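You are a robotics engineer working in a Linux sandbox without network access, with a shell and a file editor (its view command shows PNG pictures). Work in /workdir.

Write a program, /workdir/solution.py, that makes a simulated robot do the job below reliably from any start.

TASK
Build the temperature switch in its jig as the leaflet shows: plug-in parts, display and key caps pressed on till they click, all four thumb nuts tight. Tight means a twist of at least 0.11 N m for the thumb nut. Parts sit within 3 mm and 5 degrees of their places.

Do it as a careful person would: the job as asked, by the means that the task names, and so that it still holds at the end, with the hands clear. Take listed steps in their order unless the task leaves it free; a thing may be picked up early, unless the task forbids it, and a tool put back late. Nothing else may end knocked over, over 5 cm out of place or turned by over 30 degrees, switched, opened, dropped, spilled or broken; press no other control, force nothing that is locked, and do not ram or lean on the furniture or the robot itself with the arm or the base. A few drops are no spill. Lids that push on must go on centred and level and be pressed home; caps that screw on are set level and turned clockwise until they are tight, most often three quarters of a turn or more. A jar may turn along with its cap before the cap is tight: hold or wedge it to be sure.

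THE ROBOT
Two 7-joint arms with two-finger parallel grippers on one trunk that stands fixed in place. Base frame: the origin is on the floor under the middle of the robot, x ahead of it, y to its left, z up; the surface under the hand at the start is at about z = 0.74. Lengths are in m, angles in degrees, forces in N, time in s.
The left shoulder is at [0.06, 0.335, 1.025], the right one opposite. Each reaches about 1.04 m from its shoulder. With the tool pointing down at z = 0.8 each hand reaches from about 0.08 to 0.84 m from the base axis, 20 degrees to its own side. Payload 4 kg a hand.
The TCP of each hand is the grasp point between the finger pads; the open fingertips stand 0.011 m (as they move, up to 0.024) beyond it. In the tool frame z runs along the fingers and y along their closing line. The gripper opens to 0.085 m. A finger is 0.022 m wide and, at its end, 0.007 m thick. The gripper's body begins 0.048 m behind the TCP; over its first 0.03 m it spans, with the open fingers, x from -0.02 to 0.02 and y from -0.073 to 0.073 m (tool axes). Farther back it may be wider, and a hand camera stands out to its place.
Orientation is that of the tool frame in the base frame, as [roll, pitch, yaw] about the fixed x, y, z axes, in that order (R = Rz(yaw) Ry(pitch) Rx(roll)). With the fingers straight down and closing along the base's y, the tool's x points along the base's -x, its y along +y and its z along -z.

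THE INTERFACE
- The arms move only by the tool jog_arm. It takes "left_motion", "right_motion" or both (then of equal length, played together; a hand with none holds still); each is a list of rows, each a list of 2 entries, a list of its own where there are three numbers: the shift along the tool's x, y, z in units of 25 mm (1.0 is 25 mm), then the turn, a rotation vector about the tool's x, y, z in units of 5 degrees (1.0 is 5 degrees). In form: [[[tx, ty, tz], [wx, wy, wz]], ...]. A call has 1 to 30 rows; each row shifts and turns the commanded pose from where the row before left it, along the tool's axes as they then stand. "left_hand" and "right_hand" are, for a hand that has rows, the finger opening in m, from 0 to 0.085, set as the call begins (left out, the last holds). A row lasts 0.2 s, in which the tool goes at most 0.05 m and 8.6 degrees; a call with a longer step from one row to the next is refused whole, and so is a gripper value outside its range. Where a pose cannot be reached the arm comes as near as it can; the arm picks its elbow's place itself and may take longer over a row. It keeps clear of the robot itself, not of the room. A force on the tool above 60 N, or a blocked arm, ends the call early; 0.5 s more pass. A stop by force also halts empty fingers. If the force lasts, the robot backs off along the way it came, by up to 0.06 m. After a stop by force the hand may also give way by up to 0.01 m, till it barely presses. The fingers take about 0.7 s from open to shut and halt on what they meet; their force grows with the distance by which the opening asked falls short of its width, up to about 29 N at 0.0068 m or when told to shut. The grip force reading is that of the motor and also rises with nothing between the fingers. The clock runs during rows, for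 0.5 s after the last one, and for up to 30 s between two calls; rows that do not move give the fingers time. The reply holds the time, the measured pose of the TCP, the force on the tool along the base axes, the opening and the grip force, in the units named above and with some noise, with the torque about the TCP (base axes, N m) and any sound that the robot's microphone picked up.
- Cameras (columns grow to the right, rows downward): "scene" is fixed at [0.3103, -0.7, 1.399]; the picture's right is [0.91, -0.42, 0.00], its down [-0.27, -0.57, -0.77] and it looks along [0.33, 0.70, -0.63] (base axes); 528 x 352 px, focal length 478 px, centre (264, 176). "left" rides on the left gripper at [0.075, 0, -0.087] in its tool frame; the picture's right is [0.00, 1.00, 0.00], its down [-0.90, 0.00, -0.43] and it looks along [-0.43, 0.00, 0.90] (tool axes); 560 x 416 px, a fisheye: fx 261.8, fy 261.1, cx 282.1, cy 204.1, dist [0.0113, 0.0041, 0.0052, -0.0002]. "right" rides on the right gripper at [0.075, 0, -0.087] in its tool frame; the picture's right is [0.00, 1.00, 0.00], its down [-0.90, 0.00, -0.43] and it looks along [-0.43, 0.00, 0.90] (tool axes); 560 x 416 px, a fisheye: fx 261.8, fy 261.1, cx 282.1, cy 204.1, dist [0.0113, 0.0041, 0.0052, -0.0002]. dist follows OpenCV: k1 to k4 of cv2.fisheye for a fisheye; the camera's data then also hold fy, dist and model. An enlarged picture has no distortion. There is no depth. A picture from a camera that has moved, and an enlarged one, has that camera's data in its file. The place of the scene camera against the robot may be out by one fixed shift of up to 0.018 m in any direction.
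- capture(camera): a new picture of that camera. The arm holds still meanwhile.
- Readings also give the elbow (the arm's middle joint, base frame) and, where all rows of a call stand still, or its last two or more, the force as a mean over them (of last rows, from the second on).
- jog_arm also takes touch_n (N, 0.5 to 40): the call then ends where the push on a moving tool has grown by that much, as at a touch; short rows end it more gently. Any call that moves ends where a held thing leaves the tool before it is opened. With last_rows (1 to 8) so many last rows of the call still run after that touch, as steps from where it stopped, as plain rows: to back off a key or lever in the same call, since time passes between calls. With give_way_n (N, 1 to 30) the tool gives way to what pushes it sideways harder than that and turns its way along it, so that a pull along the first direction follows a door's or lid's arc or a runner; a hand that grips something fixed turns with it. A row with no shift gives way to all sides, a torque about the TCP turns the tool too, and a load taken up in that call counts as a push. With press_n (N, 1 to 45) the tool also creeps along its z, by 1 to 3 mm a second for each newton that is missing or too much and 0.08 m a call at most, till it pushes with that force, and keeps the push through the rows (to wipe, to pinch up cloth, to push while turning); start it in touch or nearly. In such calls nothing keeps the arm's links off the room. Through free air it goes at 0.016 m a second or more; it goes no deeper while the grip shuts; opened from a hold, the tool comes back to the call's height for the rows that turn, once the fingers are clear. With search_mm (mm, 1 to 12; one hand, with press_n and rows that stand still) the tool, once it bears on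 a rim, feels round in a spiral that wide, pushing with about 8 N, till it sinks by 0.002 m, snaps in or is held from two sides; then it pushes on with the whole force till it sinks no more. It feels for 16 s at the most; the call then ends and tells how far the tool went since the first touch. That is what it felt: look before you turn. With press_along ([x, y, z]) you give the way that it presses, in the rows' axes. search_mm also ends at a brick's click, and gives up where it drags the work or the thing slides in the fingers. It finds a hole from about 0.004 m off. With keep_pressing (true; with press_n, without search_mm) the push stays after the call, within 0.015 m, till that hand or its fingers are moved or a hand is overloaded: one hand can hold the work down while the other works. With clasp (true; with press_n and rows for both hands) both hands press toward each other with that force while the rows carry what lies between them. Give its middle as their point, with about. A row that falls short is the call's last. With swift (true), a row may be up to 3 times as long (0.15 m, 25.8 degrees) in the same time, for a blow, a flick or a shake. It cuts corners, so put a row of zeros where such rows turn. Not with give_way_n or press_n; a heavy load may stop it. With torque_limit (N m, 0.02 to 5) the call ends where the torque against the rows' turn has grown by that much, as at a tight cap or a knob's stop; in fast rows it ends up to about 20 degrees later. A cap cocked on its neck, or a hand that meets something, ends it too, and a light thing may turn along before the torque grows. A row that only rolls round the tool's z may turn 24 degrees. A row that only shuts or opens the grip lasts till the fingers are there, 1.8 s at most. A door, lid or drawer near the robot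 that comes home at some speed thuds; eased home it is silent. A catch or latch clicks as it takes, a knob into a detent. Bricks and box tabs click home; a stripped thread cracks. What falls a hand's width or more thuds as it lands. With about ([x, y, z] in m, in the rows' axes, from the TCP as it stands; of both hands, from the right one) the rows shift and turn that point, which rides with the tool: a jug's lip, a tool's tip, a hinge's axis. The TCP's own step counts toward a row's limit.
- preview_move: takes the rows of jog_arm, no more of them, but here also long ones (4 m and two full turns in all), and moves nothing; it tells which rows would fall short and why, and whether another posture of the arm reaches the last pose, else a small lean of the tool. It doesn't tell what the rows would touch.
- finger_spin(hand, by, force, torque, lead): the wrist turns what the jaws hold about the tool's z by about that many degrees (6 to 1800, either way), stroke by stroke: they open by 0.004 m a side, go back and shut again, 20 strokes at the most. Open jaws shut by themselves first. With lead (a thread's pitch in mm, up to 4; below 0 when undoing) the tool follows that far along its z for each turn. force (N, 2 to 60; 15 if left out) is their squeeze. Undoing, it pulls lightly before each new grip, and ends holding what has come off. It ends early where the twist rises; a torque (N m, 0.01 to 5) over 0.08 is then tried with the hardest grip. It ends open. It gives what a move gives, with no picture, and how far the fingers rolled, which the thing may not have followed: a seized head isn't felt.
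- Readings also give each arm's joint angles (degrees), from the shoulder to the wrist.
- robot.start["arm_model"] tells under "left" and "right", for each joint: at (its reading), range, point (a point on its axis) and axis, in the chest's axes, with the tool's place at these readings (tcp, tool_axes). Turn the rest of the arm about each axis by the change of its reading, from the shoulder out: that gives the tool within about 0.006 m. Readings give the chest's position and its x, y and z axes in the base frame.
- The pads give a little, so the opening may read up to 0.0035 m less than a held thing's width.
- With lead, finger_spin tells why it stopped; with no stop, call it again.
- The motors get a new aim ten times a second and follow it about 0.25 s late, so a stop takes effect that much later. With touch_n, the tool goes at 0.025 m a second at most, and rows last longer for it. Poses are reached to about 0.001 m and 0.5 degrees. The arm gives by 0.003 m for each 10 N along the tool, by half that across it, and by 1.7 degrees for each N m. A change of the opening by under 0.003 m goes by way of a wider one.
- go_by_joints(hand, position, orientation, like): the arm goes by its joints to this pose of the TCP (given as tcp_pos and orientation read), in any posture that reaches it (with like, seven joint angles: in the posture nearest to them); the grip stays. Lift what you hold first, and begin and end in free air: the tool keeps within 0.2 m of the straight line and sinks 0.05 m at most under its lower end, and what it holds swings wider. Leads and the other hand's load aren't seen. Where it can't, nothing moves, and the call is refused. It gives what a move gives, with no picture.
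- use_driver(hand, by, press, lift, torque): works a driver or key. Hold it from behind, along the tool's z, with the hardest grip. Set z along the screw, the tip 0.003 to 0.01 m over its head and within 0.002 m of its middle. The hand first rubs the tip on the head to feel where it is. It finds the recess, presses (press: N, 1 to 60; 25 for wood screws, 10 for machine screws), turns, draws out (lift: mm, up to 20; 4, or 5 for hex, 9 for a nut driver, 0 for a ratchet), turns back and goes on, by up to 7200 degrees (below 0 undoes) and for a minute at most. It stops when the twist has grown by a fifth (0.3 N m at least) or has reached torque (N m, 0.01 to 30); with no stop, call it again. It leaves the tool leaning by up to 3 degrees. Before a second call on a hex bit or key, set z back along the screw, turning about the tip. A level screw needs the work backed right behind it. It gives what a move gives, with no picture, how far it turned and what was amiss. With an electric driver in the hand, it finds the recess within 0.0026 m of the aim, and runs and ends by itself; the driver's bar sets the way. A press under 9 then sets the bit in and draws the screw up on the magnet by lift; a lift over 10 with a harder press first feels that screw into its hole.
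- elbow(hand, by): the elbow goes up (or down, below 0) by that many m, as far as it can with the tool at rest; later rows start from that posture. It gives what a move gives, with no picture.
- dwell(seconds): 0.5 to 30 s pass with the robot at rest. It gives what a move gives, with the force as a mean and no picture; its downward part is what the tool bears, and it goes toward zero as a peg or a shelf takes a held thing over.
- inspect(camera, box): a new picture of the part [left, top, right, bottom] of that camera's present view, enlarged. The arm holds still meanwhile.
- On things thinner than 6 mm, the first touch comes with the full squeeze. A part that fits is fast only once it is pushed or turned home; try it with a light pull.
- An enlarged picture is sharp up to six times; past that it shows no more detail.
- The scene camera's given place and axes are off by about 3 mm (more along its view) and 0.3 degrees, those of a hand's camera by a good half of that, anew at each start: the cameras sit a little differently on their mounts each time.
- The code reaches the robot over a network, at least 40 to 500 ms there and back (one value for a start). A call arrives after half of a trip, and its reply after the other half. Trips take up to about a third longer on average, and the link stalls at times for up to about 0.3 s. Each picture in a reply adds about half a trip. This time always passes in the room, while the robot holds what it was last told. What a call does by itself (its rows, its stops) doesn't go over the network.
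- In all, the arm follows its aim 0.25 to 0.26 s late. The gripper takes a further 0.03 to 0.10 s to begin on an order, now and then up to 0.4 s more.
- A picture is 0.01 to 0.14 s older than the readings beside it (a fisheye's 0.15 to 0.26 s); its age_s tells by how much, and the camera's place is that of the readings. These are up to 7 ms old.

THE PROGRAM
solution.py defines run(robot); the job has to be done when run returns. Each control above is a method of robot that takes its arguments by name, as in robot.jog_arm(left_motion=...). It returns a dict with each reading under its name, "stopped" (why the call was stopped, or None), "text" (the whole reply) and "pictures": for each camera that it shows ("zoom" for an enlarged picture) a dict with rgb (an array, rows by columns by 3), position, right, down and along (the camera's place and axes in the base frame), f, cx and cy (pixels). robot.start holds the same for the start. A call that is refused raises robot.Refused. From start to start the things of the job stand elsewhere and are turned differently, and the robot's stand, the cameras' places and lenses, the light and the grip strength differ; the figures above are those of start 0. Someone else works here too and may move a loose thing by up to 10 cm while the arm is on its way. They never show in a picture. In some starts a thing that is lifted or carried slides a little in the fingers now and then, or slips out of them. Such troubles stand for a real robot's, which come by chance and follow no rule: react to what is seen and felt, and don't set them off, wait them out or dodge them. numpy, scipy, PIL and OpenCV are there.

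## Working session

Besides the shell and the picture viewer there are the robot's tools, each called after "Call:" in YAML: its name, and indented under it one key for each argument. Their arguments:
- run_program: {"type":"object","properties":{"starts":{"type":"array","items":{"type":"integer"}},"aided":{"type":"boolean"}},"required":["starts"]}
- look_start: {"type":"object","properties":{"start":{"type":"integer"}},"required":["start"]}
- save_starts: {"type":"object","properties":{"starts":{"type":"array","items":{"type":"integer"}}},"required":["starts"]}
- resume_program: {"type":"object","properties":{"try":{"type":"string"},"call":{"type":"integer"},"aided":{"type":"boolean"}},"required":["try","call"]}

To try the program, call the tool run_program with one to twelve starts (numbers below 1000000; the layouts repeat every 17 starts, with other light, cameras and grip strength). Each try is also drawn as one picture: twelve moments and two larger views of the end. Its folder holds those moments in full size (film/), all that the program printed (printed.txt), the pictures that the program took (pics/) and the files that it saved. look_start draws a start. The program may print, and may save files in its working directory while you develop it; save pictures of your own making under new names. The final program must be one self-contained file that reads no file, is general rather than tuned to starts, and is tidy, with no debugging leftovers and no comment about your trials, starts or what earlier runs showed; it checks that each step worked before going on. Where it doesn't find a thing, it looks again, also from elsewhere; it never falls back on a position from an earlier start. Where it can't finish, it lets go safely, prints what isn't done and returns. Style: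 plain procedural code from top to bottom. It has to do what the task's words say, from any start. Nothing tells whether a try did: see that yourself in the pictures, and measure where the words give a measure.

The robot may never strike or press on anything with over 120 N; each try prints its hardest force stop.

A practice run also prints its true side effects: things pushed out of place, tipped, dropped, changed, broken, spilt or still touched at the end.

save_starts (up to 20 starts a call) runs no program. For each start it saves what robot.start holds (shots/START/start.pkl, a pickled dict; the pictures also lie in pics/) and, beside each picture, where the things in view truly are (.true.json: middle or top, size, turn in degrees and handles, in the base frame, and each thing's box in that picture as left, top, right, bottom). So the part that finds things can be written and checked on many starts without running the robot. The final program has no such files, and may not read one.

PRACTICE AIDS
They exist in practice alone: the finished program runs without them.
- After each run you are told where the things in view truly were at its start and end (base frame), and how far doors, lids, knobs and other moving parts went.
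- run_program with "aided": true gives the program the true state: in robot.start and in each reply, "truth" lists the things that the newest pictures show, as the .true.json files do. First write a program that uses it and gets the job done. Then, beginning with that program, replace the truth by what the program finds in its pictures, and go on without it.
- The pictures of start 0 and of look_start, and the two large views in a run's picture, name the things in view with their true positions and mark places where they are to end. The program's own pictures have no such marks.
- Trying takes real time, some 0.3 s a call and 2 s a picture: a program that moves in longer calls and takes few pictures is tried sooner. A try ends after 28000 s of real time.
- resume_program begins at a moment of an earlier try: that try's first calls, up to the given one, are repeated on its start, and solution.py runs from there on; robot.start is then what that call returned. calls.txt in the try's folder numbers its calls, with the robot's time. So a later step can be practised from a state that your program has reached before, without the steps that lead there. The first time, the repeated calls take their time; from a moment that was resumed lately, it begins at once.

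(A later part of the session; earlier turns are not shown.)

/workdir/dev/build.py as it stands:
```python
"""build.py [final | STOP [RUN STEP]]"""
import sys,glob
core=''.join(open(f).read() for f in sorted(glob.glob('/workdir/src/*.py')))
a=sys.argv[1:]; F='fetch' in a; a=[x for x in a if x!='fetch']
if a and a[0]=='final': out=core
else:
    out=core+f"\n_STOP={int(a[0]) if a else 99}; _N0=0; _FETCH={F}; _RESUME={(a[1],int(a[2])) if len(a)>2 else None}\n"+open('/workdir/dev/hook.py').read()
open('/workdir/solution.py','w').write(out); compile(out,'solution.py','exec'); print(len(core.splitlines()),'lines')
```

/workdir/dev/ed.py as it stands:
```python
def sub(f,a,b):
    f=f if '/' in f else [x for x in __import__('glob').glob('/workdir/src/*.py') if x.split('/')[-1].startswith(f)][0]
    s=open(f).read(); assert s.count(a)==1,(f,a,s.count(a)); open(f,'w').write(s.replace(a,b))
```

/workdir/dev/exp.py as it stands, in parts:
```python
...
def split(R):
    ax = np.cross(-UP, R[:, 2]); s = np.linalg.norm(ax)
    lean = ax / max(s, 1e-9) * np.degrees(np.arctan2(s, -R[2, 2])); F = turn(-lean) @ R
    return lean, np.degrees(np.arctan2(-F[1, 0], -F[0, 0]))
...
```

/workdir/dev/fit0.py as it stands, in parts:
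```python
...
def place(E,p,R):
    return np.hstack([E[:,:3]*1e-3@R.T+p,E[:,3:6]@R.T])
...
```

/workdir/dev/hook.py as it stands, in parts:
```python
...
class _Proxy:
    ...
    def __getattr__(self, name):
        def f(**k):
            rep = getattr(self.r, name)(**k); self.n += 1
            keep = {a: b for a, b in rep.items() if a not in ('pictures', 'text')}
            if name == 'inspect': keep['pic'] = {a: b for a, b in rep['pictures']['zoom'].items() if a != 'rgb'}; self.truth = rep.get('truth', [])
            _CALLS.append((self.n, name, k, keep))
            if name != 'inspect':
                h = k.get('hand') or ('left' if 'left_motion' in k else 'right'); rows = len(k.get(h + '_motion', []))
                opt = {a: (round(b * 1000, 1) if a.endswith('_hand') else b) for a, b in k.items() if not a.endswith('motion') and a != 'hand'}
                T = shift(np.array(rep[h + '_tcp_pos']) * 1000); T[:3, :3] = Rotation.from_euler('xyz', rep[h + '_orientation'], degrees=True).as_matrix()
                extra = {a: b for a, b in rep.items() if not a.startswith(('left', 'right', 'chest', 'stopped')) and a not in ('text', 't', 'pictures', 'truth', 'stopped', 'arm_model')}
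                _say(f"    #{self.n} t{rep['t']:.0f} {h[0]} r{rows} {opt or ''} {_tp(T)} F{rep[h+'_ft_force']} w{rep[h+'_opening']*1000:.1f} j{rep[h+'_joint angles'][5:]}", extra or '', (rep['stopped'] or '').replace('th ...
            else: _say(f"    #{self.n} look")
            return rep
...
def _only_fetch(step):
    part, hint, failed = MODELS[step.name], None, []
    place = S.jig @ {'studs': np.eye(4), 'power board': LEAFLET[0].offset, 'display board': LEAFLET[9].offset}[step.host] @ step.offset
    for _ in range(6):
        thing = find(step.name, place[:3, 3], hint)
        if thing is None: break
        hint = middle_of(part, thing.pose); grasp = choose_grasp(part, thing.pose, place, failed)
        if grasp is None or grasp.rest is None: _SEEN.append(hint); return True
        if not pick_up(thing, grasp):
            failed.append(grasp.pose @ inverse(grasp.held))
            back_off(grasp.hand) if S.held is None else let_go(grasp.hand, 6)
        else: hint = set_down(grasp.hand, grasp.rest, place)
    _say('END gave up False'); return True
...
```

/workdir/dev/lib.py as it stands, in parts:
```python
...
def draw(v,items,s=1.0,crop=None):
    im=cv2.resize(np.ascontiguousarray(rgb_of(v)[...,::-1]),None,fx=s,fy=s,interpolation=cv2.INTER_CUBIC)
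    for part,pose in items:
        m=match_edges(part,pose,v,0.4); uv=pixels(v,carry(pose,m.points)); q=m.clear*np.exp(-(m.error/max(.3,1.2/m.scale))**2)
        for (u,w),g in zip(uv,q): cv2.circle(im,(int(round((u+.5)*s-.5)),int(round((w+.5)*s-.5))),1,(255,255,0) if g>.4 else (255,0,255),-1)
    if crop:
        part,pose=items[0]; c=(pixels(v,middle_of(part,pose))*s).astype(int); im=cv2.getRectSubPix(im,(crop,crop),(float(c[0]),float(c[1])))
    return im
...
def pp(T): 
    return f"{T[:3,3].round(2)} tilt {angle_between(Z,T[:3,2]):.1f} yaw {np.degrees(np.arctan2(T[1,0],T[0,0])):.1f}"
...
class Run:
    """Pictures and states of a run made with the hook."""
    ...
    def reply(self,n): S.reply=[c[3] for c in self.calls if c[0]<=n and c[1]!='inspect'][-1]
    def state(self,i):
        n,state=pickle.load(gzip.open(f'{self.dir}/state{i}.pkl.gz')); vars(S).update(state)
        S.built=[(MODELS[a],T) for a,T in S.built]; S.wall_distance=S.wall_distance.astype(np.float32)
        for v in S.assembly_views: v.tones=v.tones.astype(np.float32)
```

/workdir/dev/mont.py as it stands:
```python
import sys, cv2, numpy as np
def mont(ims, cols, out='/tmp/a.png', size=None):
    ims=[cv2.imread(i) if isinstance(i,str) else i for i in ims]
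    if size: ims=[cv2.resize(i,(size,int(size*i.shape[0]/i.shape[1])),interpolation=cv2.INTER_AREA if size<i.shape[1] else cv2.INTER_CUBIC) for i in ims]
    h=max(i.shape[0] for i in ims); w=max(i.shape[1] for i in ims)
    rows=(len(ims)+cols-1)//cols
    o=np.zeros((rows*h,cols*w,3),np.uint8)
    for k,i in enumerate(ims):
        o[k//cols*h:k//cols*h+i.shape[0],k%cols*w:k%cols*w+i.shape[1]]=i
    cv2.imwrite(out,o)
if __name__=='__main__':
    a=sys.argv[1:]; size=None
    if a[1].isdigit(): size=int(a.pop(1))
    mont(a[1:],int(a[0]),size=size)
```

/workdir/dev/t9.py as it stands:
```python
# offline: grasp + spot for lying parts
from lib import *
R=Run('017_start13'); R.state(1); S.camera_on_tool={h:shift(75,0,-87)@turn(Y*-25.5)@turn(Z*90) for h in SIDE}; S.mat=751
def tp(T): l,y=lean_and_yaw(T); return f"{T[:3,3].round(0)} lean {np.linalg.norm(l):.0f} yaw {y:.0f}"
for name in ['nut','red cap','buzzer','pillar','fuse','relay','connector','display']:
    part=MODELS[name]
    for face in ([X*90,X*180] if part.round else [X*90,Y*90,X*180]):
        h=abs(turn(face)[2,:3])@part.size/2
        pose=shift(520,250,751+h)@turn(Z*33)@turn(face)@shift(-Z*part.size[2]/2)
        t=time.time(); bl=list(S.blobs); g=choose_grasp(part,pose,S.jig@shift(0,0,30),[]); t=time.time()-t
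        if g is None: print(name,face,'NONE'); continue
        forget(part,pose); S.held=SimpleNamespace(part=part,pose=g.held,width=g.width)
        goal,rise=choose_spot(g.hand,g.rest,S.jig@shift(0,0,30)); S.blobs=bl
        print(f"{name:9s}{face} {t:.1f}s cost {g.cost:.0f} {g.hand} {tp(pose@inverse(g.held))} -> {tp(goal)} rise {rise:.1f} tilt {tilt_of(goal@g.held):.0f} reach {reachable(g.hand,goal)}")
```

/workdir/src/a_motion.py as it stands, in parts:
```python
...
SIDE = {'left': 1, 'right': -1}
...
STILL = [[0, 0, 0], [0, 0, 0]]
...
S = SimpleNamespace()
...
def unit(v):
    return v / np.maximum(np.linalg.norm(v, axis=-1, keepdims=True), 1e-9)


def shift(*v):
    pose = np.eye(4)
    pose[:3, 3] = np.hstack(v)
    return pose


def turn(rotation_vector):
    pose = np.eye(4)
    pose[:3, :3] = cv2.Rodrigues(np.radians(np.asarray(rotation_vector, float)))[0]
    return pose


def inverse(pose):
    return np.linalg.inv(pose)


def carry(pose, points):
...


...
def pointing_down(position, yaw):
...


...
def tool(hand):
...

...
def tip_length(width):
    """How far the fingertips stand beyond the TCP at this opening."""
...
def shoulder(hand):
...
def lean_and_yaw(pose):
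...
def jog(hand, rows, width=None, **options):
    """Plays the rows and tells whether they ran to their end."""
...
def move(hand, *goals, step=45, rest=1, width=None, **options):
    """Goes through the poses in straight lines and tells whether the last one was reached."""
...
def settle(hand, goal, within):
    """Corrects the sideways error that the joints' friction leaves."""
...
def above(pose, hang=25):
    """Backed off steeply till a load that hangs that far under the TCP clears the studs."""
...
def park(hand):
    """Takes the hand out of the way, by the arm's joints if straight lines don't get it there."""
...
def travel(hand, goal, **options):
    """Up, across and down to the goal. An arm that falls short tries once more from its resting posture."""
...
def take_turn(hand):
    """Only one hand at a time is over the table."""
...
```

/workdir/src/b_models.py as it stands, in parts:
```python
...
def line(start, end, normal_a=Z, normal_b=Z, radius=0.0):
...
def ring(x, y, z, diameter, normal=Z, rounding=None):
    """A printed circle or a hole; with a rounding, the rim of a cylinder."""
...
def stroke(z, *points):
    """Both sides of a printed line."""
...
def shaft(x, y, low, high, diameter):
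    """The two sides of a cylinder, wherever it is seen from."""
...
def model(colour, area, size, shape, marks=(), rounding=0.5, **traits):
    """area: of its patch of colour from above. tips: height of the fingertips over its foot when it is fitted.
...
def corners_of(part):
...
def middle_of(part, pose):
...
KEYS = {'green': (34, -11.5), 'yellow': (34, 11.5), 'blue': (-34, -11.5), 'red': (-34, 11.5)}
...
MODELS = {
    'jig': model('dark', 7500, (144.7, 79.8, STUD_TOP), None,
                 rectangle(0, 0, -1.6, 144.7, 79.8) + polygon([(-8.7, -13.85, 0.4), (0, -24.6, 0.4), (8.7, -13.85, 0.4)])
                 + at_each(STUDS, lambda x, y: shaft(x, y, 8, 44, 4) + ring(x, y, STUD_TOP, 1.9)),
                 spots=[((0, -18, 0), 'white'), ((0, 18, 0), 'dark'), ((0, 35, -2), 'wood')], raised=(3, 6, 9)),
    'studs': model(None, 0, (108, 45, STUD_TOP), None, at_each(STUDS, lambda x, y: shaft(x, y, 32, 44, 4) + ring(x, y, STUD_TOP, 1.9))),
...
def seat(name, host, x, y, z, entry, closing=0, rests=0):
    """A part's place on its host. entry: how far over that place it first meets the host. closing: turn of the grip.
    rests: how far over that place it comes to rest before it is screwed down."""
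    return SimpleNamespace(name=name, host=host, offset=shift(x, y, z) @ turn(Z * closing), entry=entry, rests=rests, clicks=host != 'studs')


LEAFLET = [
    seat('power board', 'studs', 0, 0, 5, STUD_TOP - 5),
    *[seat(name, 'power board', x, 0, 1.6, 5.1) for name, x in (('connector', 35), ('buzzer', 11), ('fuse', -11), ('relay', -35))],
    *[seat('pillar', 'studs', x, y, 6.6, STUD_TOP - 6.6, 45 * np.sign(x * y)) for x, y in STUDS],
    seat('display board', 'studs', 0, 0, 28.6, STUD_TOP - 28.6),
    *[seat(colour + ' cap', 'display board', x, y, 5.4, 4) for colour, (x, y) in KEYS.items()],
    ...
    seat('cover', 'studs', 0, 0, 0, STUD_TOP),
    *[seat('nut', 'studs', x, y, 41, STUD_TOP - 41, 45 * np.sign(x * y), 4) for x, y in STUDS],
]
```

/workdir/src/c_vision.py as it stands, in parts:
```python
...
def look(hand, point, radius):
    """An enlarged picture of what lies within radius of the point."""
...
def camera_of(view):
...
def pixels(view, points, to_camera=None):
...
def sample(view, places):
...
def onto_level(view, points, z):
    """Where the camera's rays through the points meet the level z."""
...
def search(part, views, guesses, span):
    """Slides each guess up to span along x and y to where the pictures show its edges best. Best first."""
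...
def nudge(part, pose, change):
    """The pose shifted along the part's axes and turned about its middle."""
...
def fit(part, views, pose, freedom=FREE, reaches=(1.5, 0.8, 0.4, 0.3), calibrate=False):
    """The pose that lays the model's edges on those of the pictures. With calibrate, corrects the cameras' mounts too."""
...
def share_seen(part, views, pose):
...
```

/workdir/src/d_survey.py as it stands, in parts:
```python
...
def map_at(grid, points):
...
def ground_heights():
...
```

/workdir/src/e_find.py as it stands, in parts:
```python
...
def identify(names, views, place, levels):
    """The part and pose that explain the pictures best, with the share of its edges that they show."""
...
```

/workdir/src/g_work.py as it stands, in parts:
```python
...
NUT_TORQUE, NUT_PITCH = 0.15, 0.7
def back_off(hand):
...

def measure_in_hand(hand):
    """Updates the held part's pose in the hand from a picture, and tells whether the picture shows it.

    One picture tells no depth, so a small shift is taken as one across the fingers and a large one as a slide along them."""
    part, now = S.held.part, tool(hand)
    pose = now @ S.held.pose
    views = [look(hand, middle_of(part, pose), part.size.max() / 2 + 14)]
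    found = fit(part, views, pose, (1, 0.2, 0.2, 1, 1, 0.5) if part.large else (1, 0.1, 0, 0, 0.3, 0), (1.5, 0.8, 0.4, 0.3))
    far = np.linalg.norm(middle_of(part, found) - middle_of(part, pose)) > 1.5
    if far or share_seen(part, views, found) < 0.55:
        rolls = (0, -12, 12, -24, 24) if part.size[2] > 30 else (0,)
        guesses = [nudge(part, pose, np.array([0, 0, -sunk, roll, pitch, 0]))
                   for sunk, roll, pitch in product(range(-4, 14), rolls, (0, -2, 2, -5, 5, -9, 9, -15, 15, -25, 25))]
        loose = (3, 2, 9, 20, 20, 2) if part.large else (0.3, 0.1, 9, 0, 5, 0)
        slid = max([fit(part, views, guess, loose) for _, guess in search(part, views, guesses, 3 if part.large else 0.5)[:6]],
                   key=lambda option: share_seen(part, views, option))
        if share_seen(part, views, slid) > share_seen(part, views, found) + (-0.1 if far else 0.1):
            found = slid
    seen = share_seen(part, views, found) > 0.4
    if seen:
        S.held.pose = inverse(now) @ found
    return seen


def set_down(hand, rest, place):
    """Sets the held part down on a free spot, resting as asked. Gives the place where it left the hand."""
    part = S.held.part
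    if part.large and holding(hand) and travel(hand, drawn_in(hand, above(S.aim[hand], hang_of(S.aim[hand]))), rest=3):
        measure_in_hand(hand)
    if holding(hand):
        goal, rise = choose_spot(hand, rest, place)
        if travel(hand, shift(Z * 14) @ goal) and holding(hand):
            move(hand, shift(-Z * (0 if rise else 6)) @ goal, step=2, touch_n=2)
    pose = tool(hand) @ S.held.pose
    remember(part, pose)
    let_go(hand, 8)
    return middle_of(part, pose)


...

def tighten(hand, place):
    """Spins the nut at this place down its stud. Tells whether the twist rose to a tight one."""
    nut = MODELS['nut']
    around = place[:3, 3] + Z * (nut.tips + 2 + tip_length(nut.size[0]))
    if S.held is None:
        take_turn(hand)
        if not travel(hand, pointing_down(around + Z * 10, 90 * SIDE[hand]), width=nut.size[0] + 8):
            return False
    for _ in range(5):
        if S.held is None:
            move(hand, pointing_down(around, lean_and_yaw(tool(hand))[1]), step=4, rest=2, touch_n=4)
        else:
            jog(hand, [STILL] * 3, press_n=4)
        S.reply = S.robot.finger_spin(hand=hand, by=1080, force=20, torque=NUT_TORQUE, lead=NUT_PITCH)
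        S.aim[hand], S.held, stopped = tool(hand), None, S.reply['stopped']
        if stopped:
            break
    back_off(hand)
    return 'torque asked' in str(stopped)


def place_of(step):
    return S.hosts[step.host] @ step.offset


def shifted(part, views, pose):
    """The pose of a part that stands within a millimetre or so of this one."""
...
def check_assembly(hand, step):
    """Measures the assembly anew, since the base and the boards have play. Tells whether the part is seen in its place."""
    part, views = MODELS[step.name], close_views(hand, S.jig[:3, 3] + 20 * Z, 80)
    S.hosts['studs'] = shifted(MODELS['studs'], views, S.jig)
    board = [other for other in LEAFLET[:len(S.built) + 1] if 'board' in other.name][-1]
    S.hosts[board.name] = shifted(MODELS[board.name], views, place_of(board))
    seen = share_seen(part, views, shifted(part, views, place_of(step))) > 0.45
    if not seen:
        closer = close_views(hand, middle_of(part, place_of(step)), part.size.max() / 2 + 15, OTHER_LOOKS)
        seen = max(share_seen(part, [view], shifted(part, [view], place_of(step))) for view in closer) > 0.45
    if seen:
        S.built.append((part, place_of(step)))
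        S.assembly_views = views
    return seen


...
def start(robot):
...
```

View /tmp/a.png

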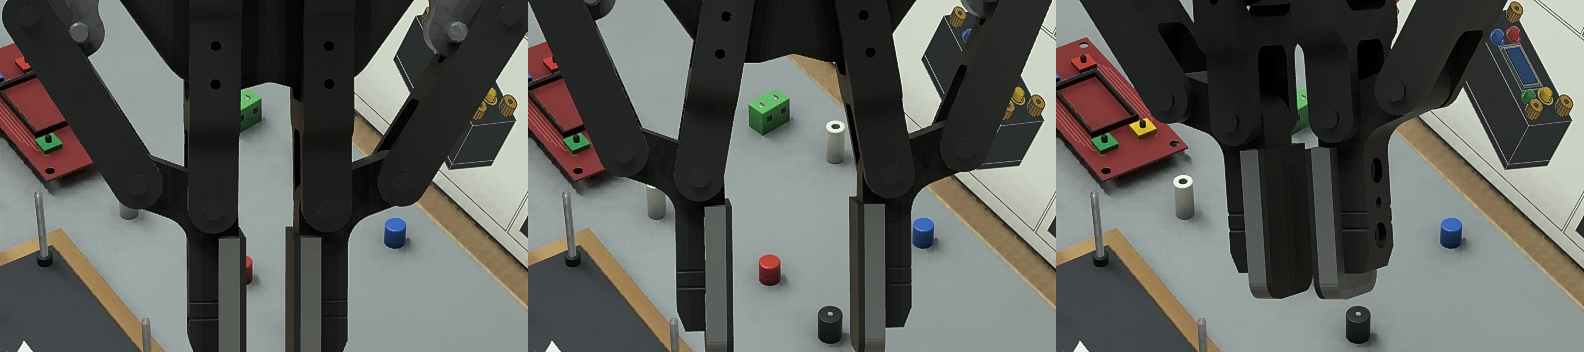

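```bash
cd /workdir/dev; cat ed.py
cat > e1.py <<'E'
from ed import sub
sub('a_',"PARKED = np.array([430, 400, 1020])\n","PARKED, PARKED_JOINTS = np.array([430, 400, 1020]), [-20, 12, -12, 98, 2, 70, 98]\n")
sub('a_','''    """Takes the hand out of the way, by the arm's joints if straight lines don't get it there."""''','''    """Takes the hand out of the way and leaves the arm in a posture from which it reaches its side of the table."""''')
sub('a_','''    if move(hand, start, high, rest) or S.reply['stopped'] and move(hand, above(S.aim[hand]), high, rest):
        return
''','''    arrived = move(hand, start, high, rest) or S.reply['stopped'] and move(hand, above(S.aim[hand]), high, rest)
    if arrived and abs(np.subtract(S.reply[hand + '_joint angles'], PARKED_JOINTS)).max() < 60:
        return
''')
sub('a_',"like=S.robot.start[hand + '_joint angles'],","like=PARKED_JOINTS,")
sub('g_',"    take_turn('left')\n","    for hand in SIDE:\n        park(hand)\n")
sub('g_',"robot, robot.start, {}, 'right', None, False","robot, robot.start, {}, None, None, False")
sub('b_',"x, y, 5.4, 4) for colour","x, y, 5.4, 4, 60 * np.sign(x * y)) for colour")
sub('b_','''def stroke(z, *points):
    """Both sides of a printed line."""
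    rows = []
    for a, b in zip(points, points[1:]):
        a, b = np.array([*a, z]), np.array([*b, z])
        aside = 0.36 * unit(np.cross(Z, b - a))
        rows += line(a + aside, b + aside) + line(a - aside, b - aside)
    return rows


''','')
sub('b_','''block,
                   stroke(16.7, (-3.65, 1.6), (-3.65, -1.3)) + stroke(16.7, (-4.9, -1.65), (0.45, -1.65))
                   + stroke(16.7, (-1.7, -1.2), (-0.05, 0.6), (-0.8, 1.4)) + stroke(16.7, (2.45, 1.55), (3.7, -1.7), (5.05, 1.55)),
                   0.9, tips=7),''','''block, (), 0.9, tips=7,
                   lettering=[[(-4.7, 1), (-3.7, 1.6), (-3.7, -1.4)], [(-4.7, -1.45), (0, -1.45)],
                              [(-1.8, 1), (-1, 1.6), (-0.1, 1), (-1.8, -1.2)], [(2.4, 1.6), (3.7, -1.5), (5, 1.6)]]),''')
sub('b_',"reversible=False, raised=(0,))","reversible=False, raised=(0,), lettering=[])")
sub('b_','''    raised: heights over the ground at which to look for its foot."""''','''    raised: heights over the ground at which to look for its foot. lettering: pale strokes on its top."""''')
sub('c_','''def resting_poses(''','''def legibility(part, views, pose):
    """How well the pictures show the lettering on the part's top, the right way round: 0 to 1."""
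    if not part.lettering:
        return 0
    strokes = [np.round(10 * np.array(stroke) + [62, 30]).astype(np.int32) for stroke in part.lettering]
    pattern = cv2.GaussianBlur(cv2.polylines(np.zeros((61, 125), np.float32), strokes, False, 1, 6), (0, 0), 2)
    top = np.stack(np.meshgrid(np.arange(-70, 71) / 10, np.arange(-40, 41) / 10, part.size[2]), -1)[:, :, 0]
    return max([cv2.matchTemplate(sample(view, pixels(view, carry(pose, top))).mean(2), pattern, cv2.TM_CCOEFF_NORMED).max()
                for view in views if unit(carry(inverse(pose), camera_of(view)[:3, 3]))[2] > 0.25], default=0)


def resting_poses(''')
sub('c_',"results.append((shown - 0.4 * expected, shown / expected, twin))","results.append((shown - 0.4 * expected + 80 * max(0, legibility(part, views, twin) - 0.5), shown / expected, twin))")
sub('f_','''    for depth in (0, 5, 11, 18, 26, 35, 47, 60, 72, 84, 96):
        thick, half = np.interp(depth, [0, 18, 35, 60], [7, 8.5, 16, 32]), np.interp(depth, [35, 47], [11, 20])
        points += [(x, side * (width / 2 + y), tip_length(width) - depth)
                   for x, y, side in product(np.linspace(-half, half, 8), (0, thick / 2, thick), (1, -1))]
''','''    for depth, thick, half in FINGER_SECTIONS:
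        points += [(x, side * (width / 2 + y), tip_length(width) - depth)
                   for x, y, side in product(np.linspace(-half, half, 8), (0, thick / 2, thick), (1, -1))]
''')
sub('f_',"    return np.array(points + list(product((-20, 20), (-30, -10, 10, 30), (-48,))))","    points += product((-20, 0, 20), range(-60, 61, 15), (-48, -62))\n    return np.array(points)")
sub('f_',"def hand_points(width):","""FINGER_SECTIONS = ((0, 7, 11), (4, 7, 11), (6.5, 14, 8), (11, 7, 11), (14, 14, 8), (20, 7, 11), (26, 14, 11), (38, 14, 14),
                   (46, 30, 20), (56, 33, 20))


def hand_points(width):""")
E
python3 e1.py; cat > t10.py <<'E'
from lib import *
import re
part=MODELS['relay']
for run in ('019_start3','019_start5','019_start7'):
    R=Run(run); R.state(4)
    L=open(R.dir+'/log.txt').read().split(f'STEP 4 ')[1].split('STEP')[0].splitlines()
    for k in [i for i,l in enumerate(L) if 'examine' in l]:
        nv=int(re.search(r'(\d)v at',L[k-1]).group(1)); ns=[int(l.split()[0][1:]) for l in L[:k] if l.endswith('look')][-nv:]
        V=[R.view(n) for n in ns]; place=np.array(re.search(r'at \[([^]]*)\]',L[k-1]).group(1).split(),float)
        t=time.time(); sh,name,pose=identify(['relay','display','blue cap'],V,place,np.unique(map_at(ground_heights(),place+18*np.array([X,-X,Y,-Y]))))
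        print(run,name,round(sh,2),pp(pose),[round(legibility(part,V,nudge(part,pose,np.hstack([0*Z,f]))),2) for f in (0*Z,Z*180,X*180)],L[k].split('TRUE')[1],round(time.time()-t,1))
E
python3 t10.py
```

```text
def sub(f,a,b):
    f=f if '/' in f else [x for x in __import__('glob').glob('/workdir/src/*.py') if x.split('/')[-1].startswith(f)][0]
    s=open(f).read(); assert s.count(a)==1,(f,a,s.count(a)); open(f,'w').write(s.replace(a,b))
019_start3 relay 0.66 [835.73 322.36 747.29] tilt 89.5 yaw 69.9 [np.float32(0.09), np.float32(0.13), 0]  [('plug-in relay', [-0.6, 0.5, 0.6], 52.0, 90)] 9.7
019_start3 relay 0.8 [672.79 123.94 758.4 ] tilt 88.7 yaw -36.4 [np.float32(0.78), np.float32(0.43), np.float32(0.15)]  [('plug-in relay', [-0.0, 0.3, 0.5], -31.0, 90)] 8.1
019_start3 relay 0.74 [ 661.36 -115.96  750.34] tilt 1.0 yaw -105.4 [np.float32(0.95), np.float32(0.39), 0]  [('plug-in relay', [-0.3, -0.1, -0.0], -105.0, 0)] 3.8
019_start5 relay 0.85 [591.62 272.77 751.83] tilt 1.4 yaw -40.3 [np.float32(0.95), np.float32(0.38), 0]  [('plug-in relay', [-0.2, -0.2, -0.1], -41.0, 0)] 3.8
019_start7 relay 0.87 [711.09 300.38 751.38] tilt 1.1 yaw 11.3 [np.float32(0.95), np.float32(0.39), 0]  [('plug-in relay', [0.4, -0.5, -0.2], 11.0, 0)] 4.4
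```

```bash
cd /workdir/dev; cat > e1.py <<'E'
from ed import sub
sub('c_',"80 * max(0, legibility(part, views, twin) - 0.5)","80 * legibility(part, views, twin)")
sub('c_','''    """How well the pictures show the lettering on the part's top, the right way round: 0 to 1."""''','''    """Over zero where the pictures show the lettering on the part's top the right way round, under zero where they should but don't."""''')
sub('c_',"cv2.TM_CCOEFF_NORMED).max()\n","cv2.TM_CCOEFF_NORMED).max() - 0.5\n")
src=open('/workdir/src/g_work.py').read()
a=src.index('def measure_in_hand'); b=src.index('def set_down')
new='''def measure_in_hand(hand):
    """Updates the held part's pose in the hand from a picture. Tells whether it is seen well enough to be fitted.

    One picture tells little of a small part's depth, so one that has slid in the fingers has to be gripped anew."""
    part, now = S.held.part, tool(hand)
    pose = now @ S.held.pose
    views = [look(hand, middle_of(part, pose), part.size.max() / 2 + 14)]
    kept = fit(part, views, pose, (1, 0.2, 0.2, 1, 1, 0.5) if part.large else (1, 0.1, 0, 0, 0.3, 0), (1.5, 0.8, 0.4, 0.3))
    rolls = (0, -12, 12, -24, 24) if part.size[2] > 30 else (0,)
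    guesses = [nudge(part, pose, np.array([0, 0, -sunk, roll, pitch, 0]))
               for sunk, roll, pitch in product(range(-6, 14), rolls, (0, -2, 2, -5, 5, -9, 9, -15, 15, -25, 25))]
    loose = (3, 2, 9, 20, 20, 2) if part.large else (0.3, 0.1, 9, 0, 5, 0)
    slid = max([fit(part, views, guess, loose) for _, guess in search(part, views, guesses, 3 if part.large else 0.5)[:6]],
               key=lambda option: share_seen(part, views, option))
    moved = [np.linalg.norm(carry(option, corners_of(part)) - carry(pose, corners_of(part)), axis=1).max() for option in (kept, slid)]
    has_slid = moved[1] > 2.2 and share_seen(part, views, slid) > share_seen(part, views, kept) + (-0.1 if moved[0] > 1.5 else 0.08)
    found = slid if has_slid else kept
    if share_seen(part, views, found) < 0.4:
        return False
    S.held.pose = inverse(now) @ found
    return part.large or not has_slid


'''
open('/workdir/src/g_work.py','w').write(src[:a]+new+src[b:])
E
python3 e1.py; cat > t10.py <<'E'
from lib import *
import re,lib
src=open('/workdir/src/g_work.py').read(); a=src.index('def measure_in_hand'); b=src.index('def set_down')
exec(src[a:b].replace("    found = slid if","    print(f'  moved {moved[0]:.1f} {moved[1]:.1f} share {share_seen(part,views,kept):.2f} {share_seen(part,views,slid):.2f}',has_slid,end=' ')\n    found = slid if"))
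for run in ('019_start7','019_start3','019_start5'):
    R=Run(run); L=open(R.dir+'/log.txt').read().splitlines()
    for k,l in enumerate(L):
        if l.startswith('STEP'): i=int(l.split()[1]); R.state(i); part=MODELS[LEAFLET[i].name]
        if l.startswith('  pick_up') and 'True' in l:
            m=re.search(r'\[\s*([-\d.]+)\s+([-\d.]+)\s+([-\d.]+)\s*\] tilt ([\d.]+) yaw ([-\d.]+)',l); x,y,z,tl,yaw=map(float,m.groups())
        if l.startswith('  measure_in_hand') and tl>179:
            n=int(L[k-1].split()[0][1:]); v=R.view(n); look=lambda *a: v
            held=shift(x,y,z)@turn(Z*yaw)@turn(X*180); S.held=SimpleNamespace(part=part,pose=held)
            print(run[-1],LEAFLET[i].name[:9].ljust(9),end=''); t=time.time(); r=measure_in_hand(v.hand); print(r,(S.held.pose-held)[:3,3],f'{time.time()-t:.1f}s')
E
python3 t10.py
```

```text
7 power boa  moved 0.7 0.9 share 0.73 0.78 False True [ 0.54 -0.04  0.16] 0.3s
7 connector  moved 0.1 0.9 share 0.66 0.82 False True [ 0.02  0.08 -0.  ] 0.2s
7 buzzer     moved 0.2 0.8 share 0.74 0.80 False True [ 0.13  0.07 -0.  ] 0.2s
7 fuse       moved 0.3 0.7 share 0.72 0.74 False True [-0.33  0.03 -0.  ] 0.2s
7 relay      moved 0.6 1.1 share 0.68 0.81 False True [-0.58 -0.08 -0.  ] 0.2s
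7 pillar     moved 0.3 0.7 share 0.82 0.83 False True [ 0.34 -0.07 -0.  ] 0.2s
7 pillar     moved 1.0 1.1 share 0.78 0.76 False True [-0.98  0.08 -0.  ] 0.2s
7 pillar     moved 0.1 0.9 share 0.71 0.84 False True [ 0.1   0.05 -0.  ] 0.2s
7 pillar     moved 0.1 0.2 share 0.77 0.78 False True [-0.1  -0.07 -0.  ] 0.2s
7 display b  moved 0.4 0.9 share 0.69 0.70 False True [-0.15  0.03  0.15] 0.3s
7 green cap  moved 0.6 1.7 share 0.68 0.84 False True [ 0.63 -0.01 -0.  ] 0.1s
7 yellow ca  moved 0.2 2.0 share 0.67 0.78 False True [ 0.17  0.03 -0.  ] 0.1s
7 blue cap   moved 0.1 2.0 share 0.69 0.81 False True [ 0.1  -0.03 -0.  ] 0.1s
7 red cap    moved 0.9 2.6 share 0.52 0.79 True False [ 0.93  0.38 -1.68] 0.1s
3 power boa  moved 0.5 0.5 share 0.88 0.89 False True [-0.03 -0.31  0.08] 0.3s
3 connector  moved 0.4 0.6 share 0.72 0.81 False True [-0.33 -0.08 -0.  ] 0.2s
3 buzzer     moved 0.1 1.2 share 0.63 0.84 False True [ 0.13 -0.08 -0.  ] 0.1s
3 fuse       moved 0.2 0.3 share 0.83 0.86 False True [-0.17  0.07 -0.  ] 0.2s
3 relay      moved 0.1 1.1 share 0.67 0.79 False True [-0.03  0.05 -0.  ] 0.2s
3 pillar     moved 0.4 1.9 share 0.76 0.78 False True [-0.39 -0.04 -0.  ] 0.2s
3 pillar     moved 0.2 0.8 share 0.73 0.82 False True [ 0.13 -0.09 -0.  ] 0.2s
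3 pillar     moved 0.3 0.9 share 0.76 0.83 False True [-0.29 -0.08 -0.  ] 0.2s
3 pillar     moved 0.2 0.8 share 0.75 0.75 False True [ 0.21 -0.02 -0.  ] 0.1s
3 display b  moved 0.7 0.8 share 0.82 0.83 False True [-0.2  -0.54  0.04] 0.3s
3 green cap  moved 0.3 1.3 share 0.63 0.77 False True [-0.27 -0.04 -0.  ] 0.1s
3 yellow ca  moved 0.1 1.4 share 0.64 0.87 False True [-0.04 -0.06 -0.  ] 0.1s
3 blue cap   moved 0.0 1.2 share 0.69 0.81 False True [-0.04  0.   -0.  ] 0.1s
3 red cap    moved 0.5 1.3 share 0.74 0.78 False True [-0.54 -0.04 -0.  ] 0.1s
3 display    moved 0.3 0.5 share 0.83 0.83 False True [ 0.24  0.18 -0.  ] 0.2s
3 cover      moved 1.0 1.1 share 0.77 0.80 False True [ 0.3  -0.44  0.38] 1.6s
3 nut        moved 0.1 0.6 share 0.69 0.83 False True [-0.05 -0.12 -0.  ] 0.1s
3 nut        moved 0.5 0.5 share 0.70 0.81 False True [ 0.46 -0.13 -0.  ] 0.1s
3 nut        moved 0.1 0.6 share 0.80 0.81 False True [-0.05 -0.06 -0.  ] 0.1s
3 nut        moved 0.1 0.7 share 0.65 0.76 False True [-0.01  0.07 -0.  ] 0.1s
5 power boa  moved 0.3 0.4 share 0.87 0.87 False True [ 0.11 -0.28 -0.06] 0.3s
5 connector  moved 0.1 0.9 share 0.66 0.76 False True [-0.08 -0.07 -0.  ] 0.2s
5 buzzer     moved 0.4 0.5 share 0.69 0.69 False True [-0.37 -0.05 -0.  ] 0.2s
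5 fuse       moved 0.2 0.8 share 0.80 0.79 False True [ 0.19 -0.02 -0.  ] 0.2s
5 relay      moved 0.5 0.9 share 0.71 0.85 False True [-0.47  0.06 -0.  ] 0.2s
5 pillar     moved 0.2 1.2 share 0.75 0.79 False True [-0.2   0.01 -0.  ] 0.2s
5 pillar     moved 0.1 0.8 share 0.78 0.84 False True [ 0.12  0.02 -0.  ] 0.2s
5 pillar     moved 0.3 0.9 share 0.81 0.80 False True [-0.26 -0.01 -0.  ] 0.2s
5 pillar     moved 0.4 0.7 share 0.82 0.82 False True [-0.37 -0.05 -0.  ] 0.1s
5 display b  moved 0.7 1.0 share 0.76 0.79 False True [ 0.14 -0.43  0.1 ] 0.3s
5 green cap  moved 0.3 1.4 share 0.73 0.80 False True [-0.29 -0.01 -0.  ] 0.1s
5 yellow ca  moved 0.8 1.2 share 0.77 0.76 False True [ 0.79  0.02 -0.  ] 0.1s
5 blue cap   moved 0.3 1.4 share 0.74 0.82 False True [-0.28  0.02 -0.  ] 0.1s
5 red cap    moved 0.3 1.3 share 0.77 0.73 False True [-0.28  0.01 -0.  ] 0.1s
5 display    moved 0.4 0.8 share 0.85 0.88 False True [-0.23  0.31 -0.  ] 0.2s
5 cover      moved 0.6 0.6 share 0.85 0.84 False True [ 0.03  0.34 -0.14] 1.6s
5 nut        moved 0.2 0.8 share 0.70 0.76 False True [ 0.15  0.03 -0.  ] 0.1s
5 nut        moved 0.4 1.1 share 0.70 0.75 False True [-0.41  0.03 -0.  ] 0.1s
5 nut        moved 0.3 1.4 share 0.76 0.80 False True [ 0.29  0.03 -0.  ] 0.1s
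5 nut        moved 0.1 0.5 share 0.71 0.76 False True [-0.13  0.05 -0.  ] 0.1s
```

```bash
cd /workdir/dev; cat > t12.py <<'E'
from lib import *
R=Run('019_start7'); ims=[]
part=MODELS['red cap']
for i,n,h in ((13,403,(-0.29,0,27.42)),):
    R.state(i); v=R.view(n); now=tool(v.hand); pose=now@shift(*h)@turn(Z*180)@turn(X*180)
    for d in ((0,0,0),(-0.7,0,-2.7)):
        p=now@shift(*d)@inverse(now)@pose; ims.append(draw(v,[(part,p)],1.6,450)); print(share_seen(part,[v],p))
    S.held=SimpleNamespace(part=part,pose=inverse(now)@pose); look=lambda *a: v
    import lib; lib.look=look; lib.measure_in_hand(v.hand); ims.append(draw(v,[(part,now@S.held.pose)],1.6,450)); print(S.held.pose)
L=open(R.dir+'/log.txt').read().splitlines()
k=[k for k,l in enumerate(L) if 'measure_in_hand' in l][-2]; n=int(L[k-1].split()[0][1:]); v=R.view(n); now=tool(v.hand)
ims.append(draw(v,[(part,now@shift(0.68,-0.03,26.81)@turn(Z*180)@turn(X*180))],1.6,450))
mont(ims,4)
E
python3 t12.py
```

```text
0.4754587219032038
0.5951071820757902
[[-0.99  0.   -0.15  0.64]
 [ 0.    1.    0.    0.38]
 [ 0.15  0.   -0.99 25.74]
 [ 0.    0.    0.    1.  ]]
```

View /tmp/a.png

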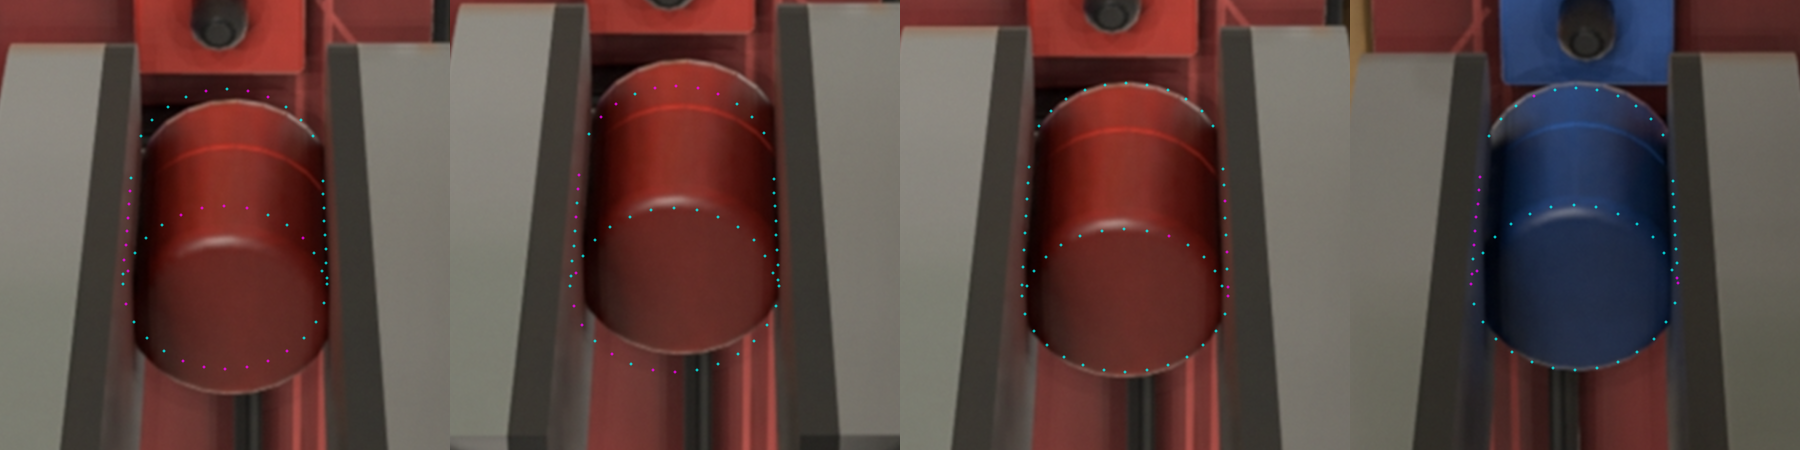

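```bash
cd /workdir/dev; cat > e1.py <<'E'
from ed import sub
sub('g_','''    moved = [np.linalg.norm(carry(option, corners_of(part)) - carry(pose, corners_of(part)), axis=1).max() for option in (kept, slid)]
    has_slid = moved[1] > 2.2 and share_seen(part, views, slid) > share_seen(part, views, kept) + (-0.1 if moved[0] > 1.5 else 0.08)
''','''    before, after = (onto_level(views[0], carry(option, corners_of(part)), pose[2, 3]) for option in (pose, slid))
    has_slid = np.linalg.norm(after - before, axis=1).max() > 1.8 and share_seen(part, views, slid) > share_seen(part, views, kept) - 0.05
''')
sub('b_','''    **{colour + ' cap': model(colour, 145, (10.8, 10.8, 11.85), cylinder, ring(0, 0, 0, 4, -Z), 0.7, tips=3) for colour in KEYS},''',
'''    **{colour + ' cap': model(colour, 145, (10.8, 10.8, 11.85), None,
                              shaft(0, 0, 0, 11.2, 10.8) + ring(0, 0, 11.85, 10.8, Z, 0.7) + ring(0, 0, 0, 10.8, -Z, 0.05) + ring(0, 0, 0, 4, -Z),
                              tips=4, round=True, either_way=True) for colour in KEYS},''')
E
python3 e1.py; sed -i 's/moved {moved\[0\]:.1f} {moved\[1\]:.1f}/moved {np.linalg.norm(after-before,axis=1).max():.1f}/' t10.py; python3 t10.py | awk '{print $1,$2,$3,$4,$5,$6,$7,$8,$9}' | grep -E "cap|ca |moved (1\.[2-9]|[2-9])"
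```

```text
7 pillar moved 1.3 share 0.78 0.76 False True
7 green cap moved 1.4 share 0.74 0.85 False
7 yellow ca moved 0.5 share 0.70 0.80 False
7 blue cap moved 1.0 share 0.68 0.80 False
7 red cap moved 2.8 share 0.61 0.81 True
3 green cap moved 1.4 share 0.64 0.76 False
3 yellow ca moved 1.2 share 0.58 0.86 False
3 blue cap moved 0.7 share 0.78 0.77 False
3 red cap moved 1.2 share 0.81 0.76 False
3 cover moved 1.7 share 0.77 0.80 False True
5 green cap moved 0.8 share 0.79 0.81 False
5 yellow ca moved 1.1 share 0.78 0.77 False
5 blue cap moved 0.9 share 0.75 0.82 False
5 red cap moved 0.9 share 0.77 0.74 False
```

```bash
cd /workdir/dev; cat > e1.py <<'E'
from ed import sub
sub('g_',"axis=1).max() > 1.8 and","axis=1).max() > 2 and")
sub('b_',"clicks=host != 'studs')","clicks='board' in host)")
sub('b_',"seat('nut', 'studs', x, y, 41","seat('nut', 'cover', x, y, 41")
sub('g_','''    board = [other for other in LEAFLET[:len(S.built) + 1] if 'board' in other.name][-1]
    S.hosts[board.name] = shifted(MODELS[board.name], views, place_of(board))
''','''    top = [other for other in LEAFLET[:len(S.built) + 1] if MODELS[other.name].large][-1]
    S.hosts[top.name] = shifted(MODELS[top.name], views, place_of(top))
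''')
src=open('/workdir/src/g_work.py').read()
a=src.index('def tighten'); b=src.index('def place_of')
new='''def tighten(hand, place):
    """Spins the nut at this place down its stud, with the fingertips over the key caps. Tells whether the twist rose to a tight one."""
    nut, stops = MODELS['nut'], []
    around = place[:3, 3] + Z * (nut.tips + 0.8 + tip_length(nut.size[0]))
    at_nut = S.held is not None
    take_turn(hand)
    for _ in range(16):
        if not at_nut and not travel(hand, pointing_down(around + Z * 10, 90 * SIDE[hand]), width=nut.size[0] + 8):
            break
        if S.held is None:
            goal = pointing_down(around, lean_and_yaw(tool(hand))[1])
            move(hand, goal, step=4, rest=2, touch_n=4)
            settle(hand, goal, 0.8)
        else:
            jog(hand, [STILL] * 3, press_n=4)
        S.reply = S.robot.finger_spin(hand=hand, by=360, force=20, torque=NUT_TORQUE, lead=NUT_PITCH)
        S.aim[hand], S.held, at_nut = tool(hand), None, not S.reply['stopped']
        stops += [] if at_nut else [S.reply['stopped']]
        if len(stops) > 2 or any('torque asked' in stop for stop in stops):
            break
    back_off(hand)
    return any('torque asked' in stop for stop in stops)


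'''
open('/workdir/src/g_work.py','w').write(src[:a]+new+src[b:])
E
python3 e1.py; sed -i "s/'display board': LEAFLET\[9\].offset}/'display board': LEAFLET[9].offset, 'cover': np.eye(4)}/; s/keep = {a: b for a, b in rep.items() if a not in ('pictures', 'text')}/keep = {a: b for a, b in rep.items() if a not in ('pictures', 'text') and (a != 'truth' or name == 'inspect')}/" hook.py; timeout 200 python3 t9.py | head -8; cd ..; python3 dev/build.py
```

```text
nut      [90.  0.  0.] 0.3s cost 54 left [525. 243. 778.] lean 8 yaw 123 -> [ 626. -104.  773.] lean 62 yaw -165 rise 0.0 tilt 20 reach True
nut      [180.   0.   0.] 1.5s cost 207 left [524. 246. 778.] lean 8 yaw 138 -> [ 623. -105.  773.] lean 62 yaw -165 rise 0.0 tilt 110 reach True
red cap  [90.  0.  0.] 0.2s cost 54 left [525. 242. 778.] lean 8 yaw 123 -> [ 660. -223.  774.] lean 62 yaw 90 rise 0.0 tilt 20 reach True
red cap  [180.   0.   0.] 1.5s cost 206 left [527. 244. 778.] lean 8 yaw 138 -> [ 584. -244.  774.] lean 62 yaw 75 rise 0.0 tilt 110 reach True
buzzer   [90.  0.  0.] 0.3s cost 54 left [523. 245. 778.] lean 8 yaw 123 -> [ 584. -243.  773.] lean 62 yaw 75 rise 0.0 tilt 20 reach True
buzzer   [180.   0.   0.] 1.6s cost 203 left [526. 244. 778.] lean 8 yaw 138 -> [ 626. -104.  774.] lean 62 yaw -165 rise 0.0 tilt 110 reach True
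pillar   [90.  0.  0.] 0.2s cost 55 left [525. 242. 778.] lean 16 yaw 123 -> [ 620. -105.  776.] lean 64 yaw -165 rise 0.0 tilt 10 reach True
pillar   [180.   0.   0.] 1.6s cost 45 left [520. 250. 782.] lean 0 yaw 138 -> [520. -80. 782.] lean 0 yaw 105 rise 0.0 tilt 180 reach True
1367 lines
```

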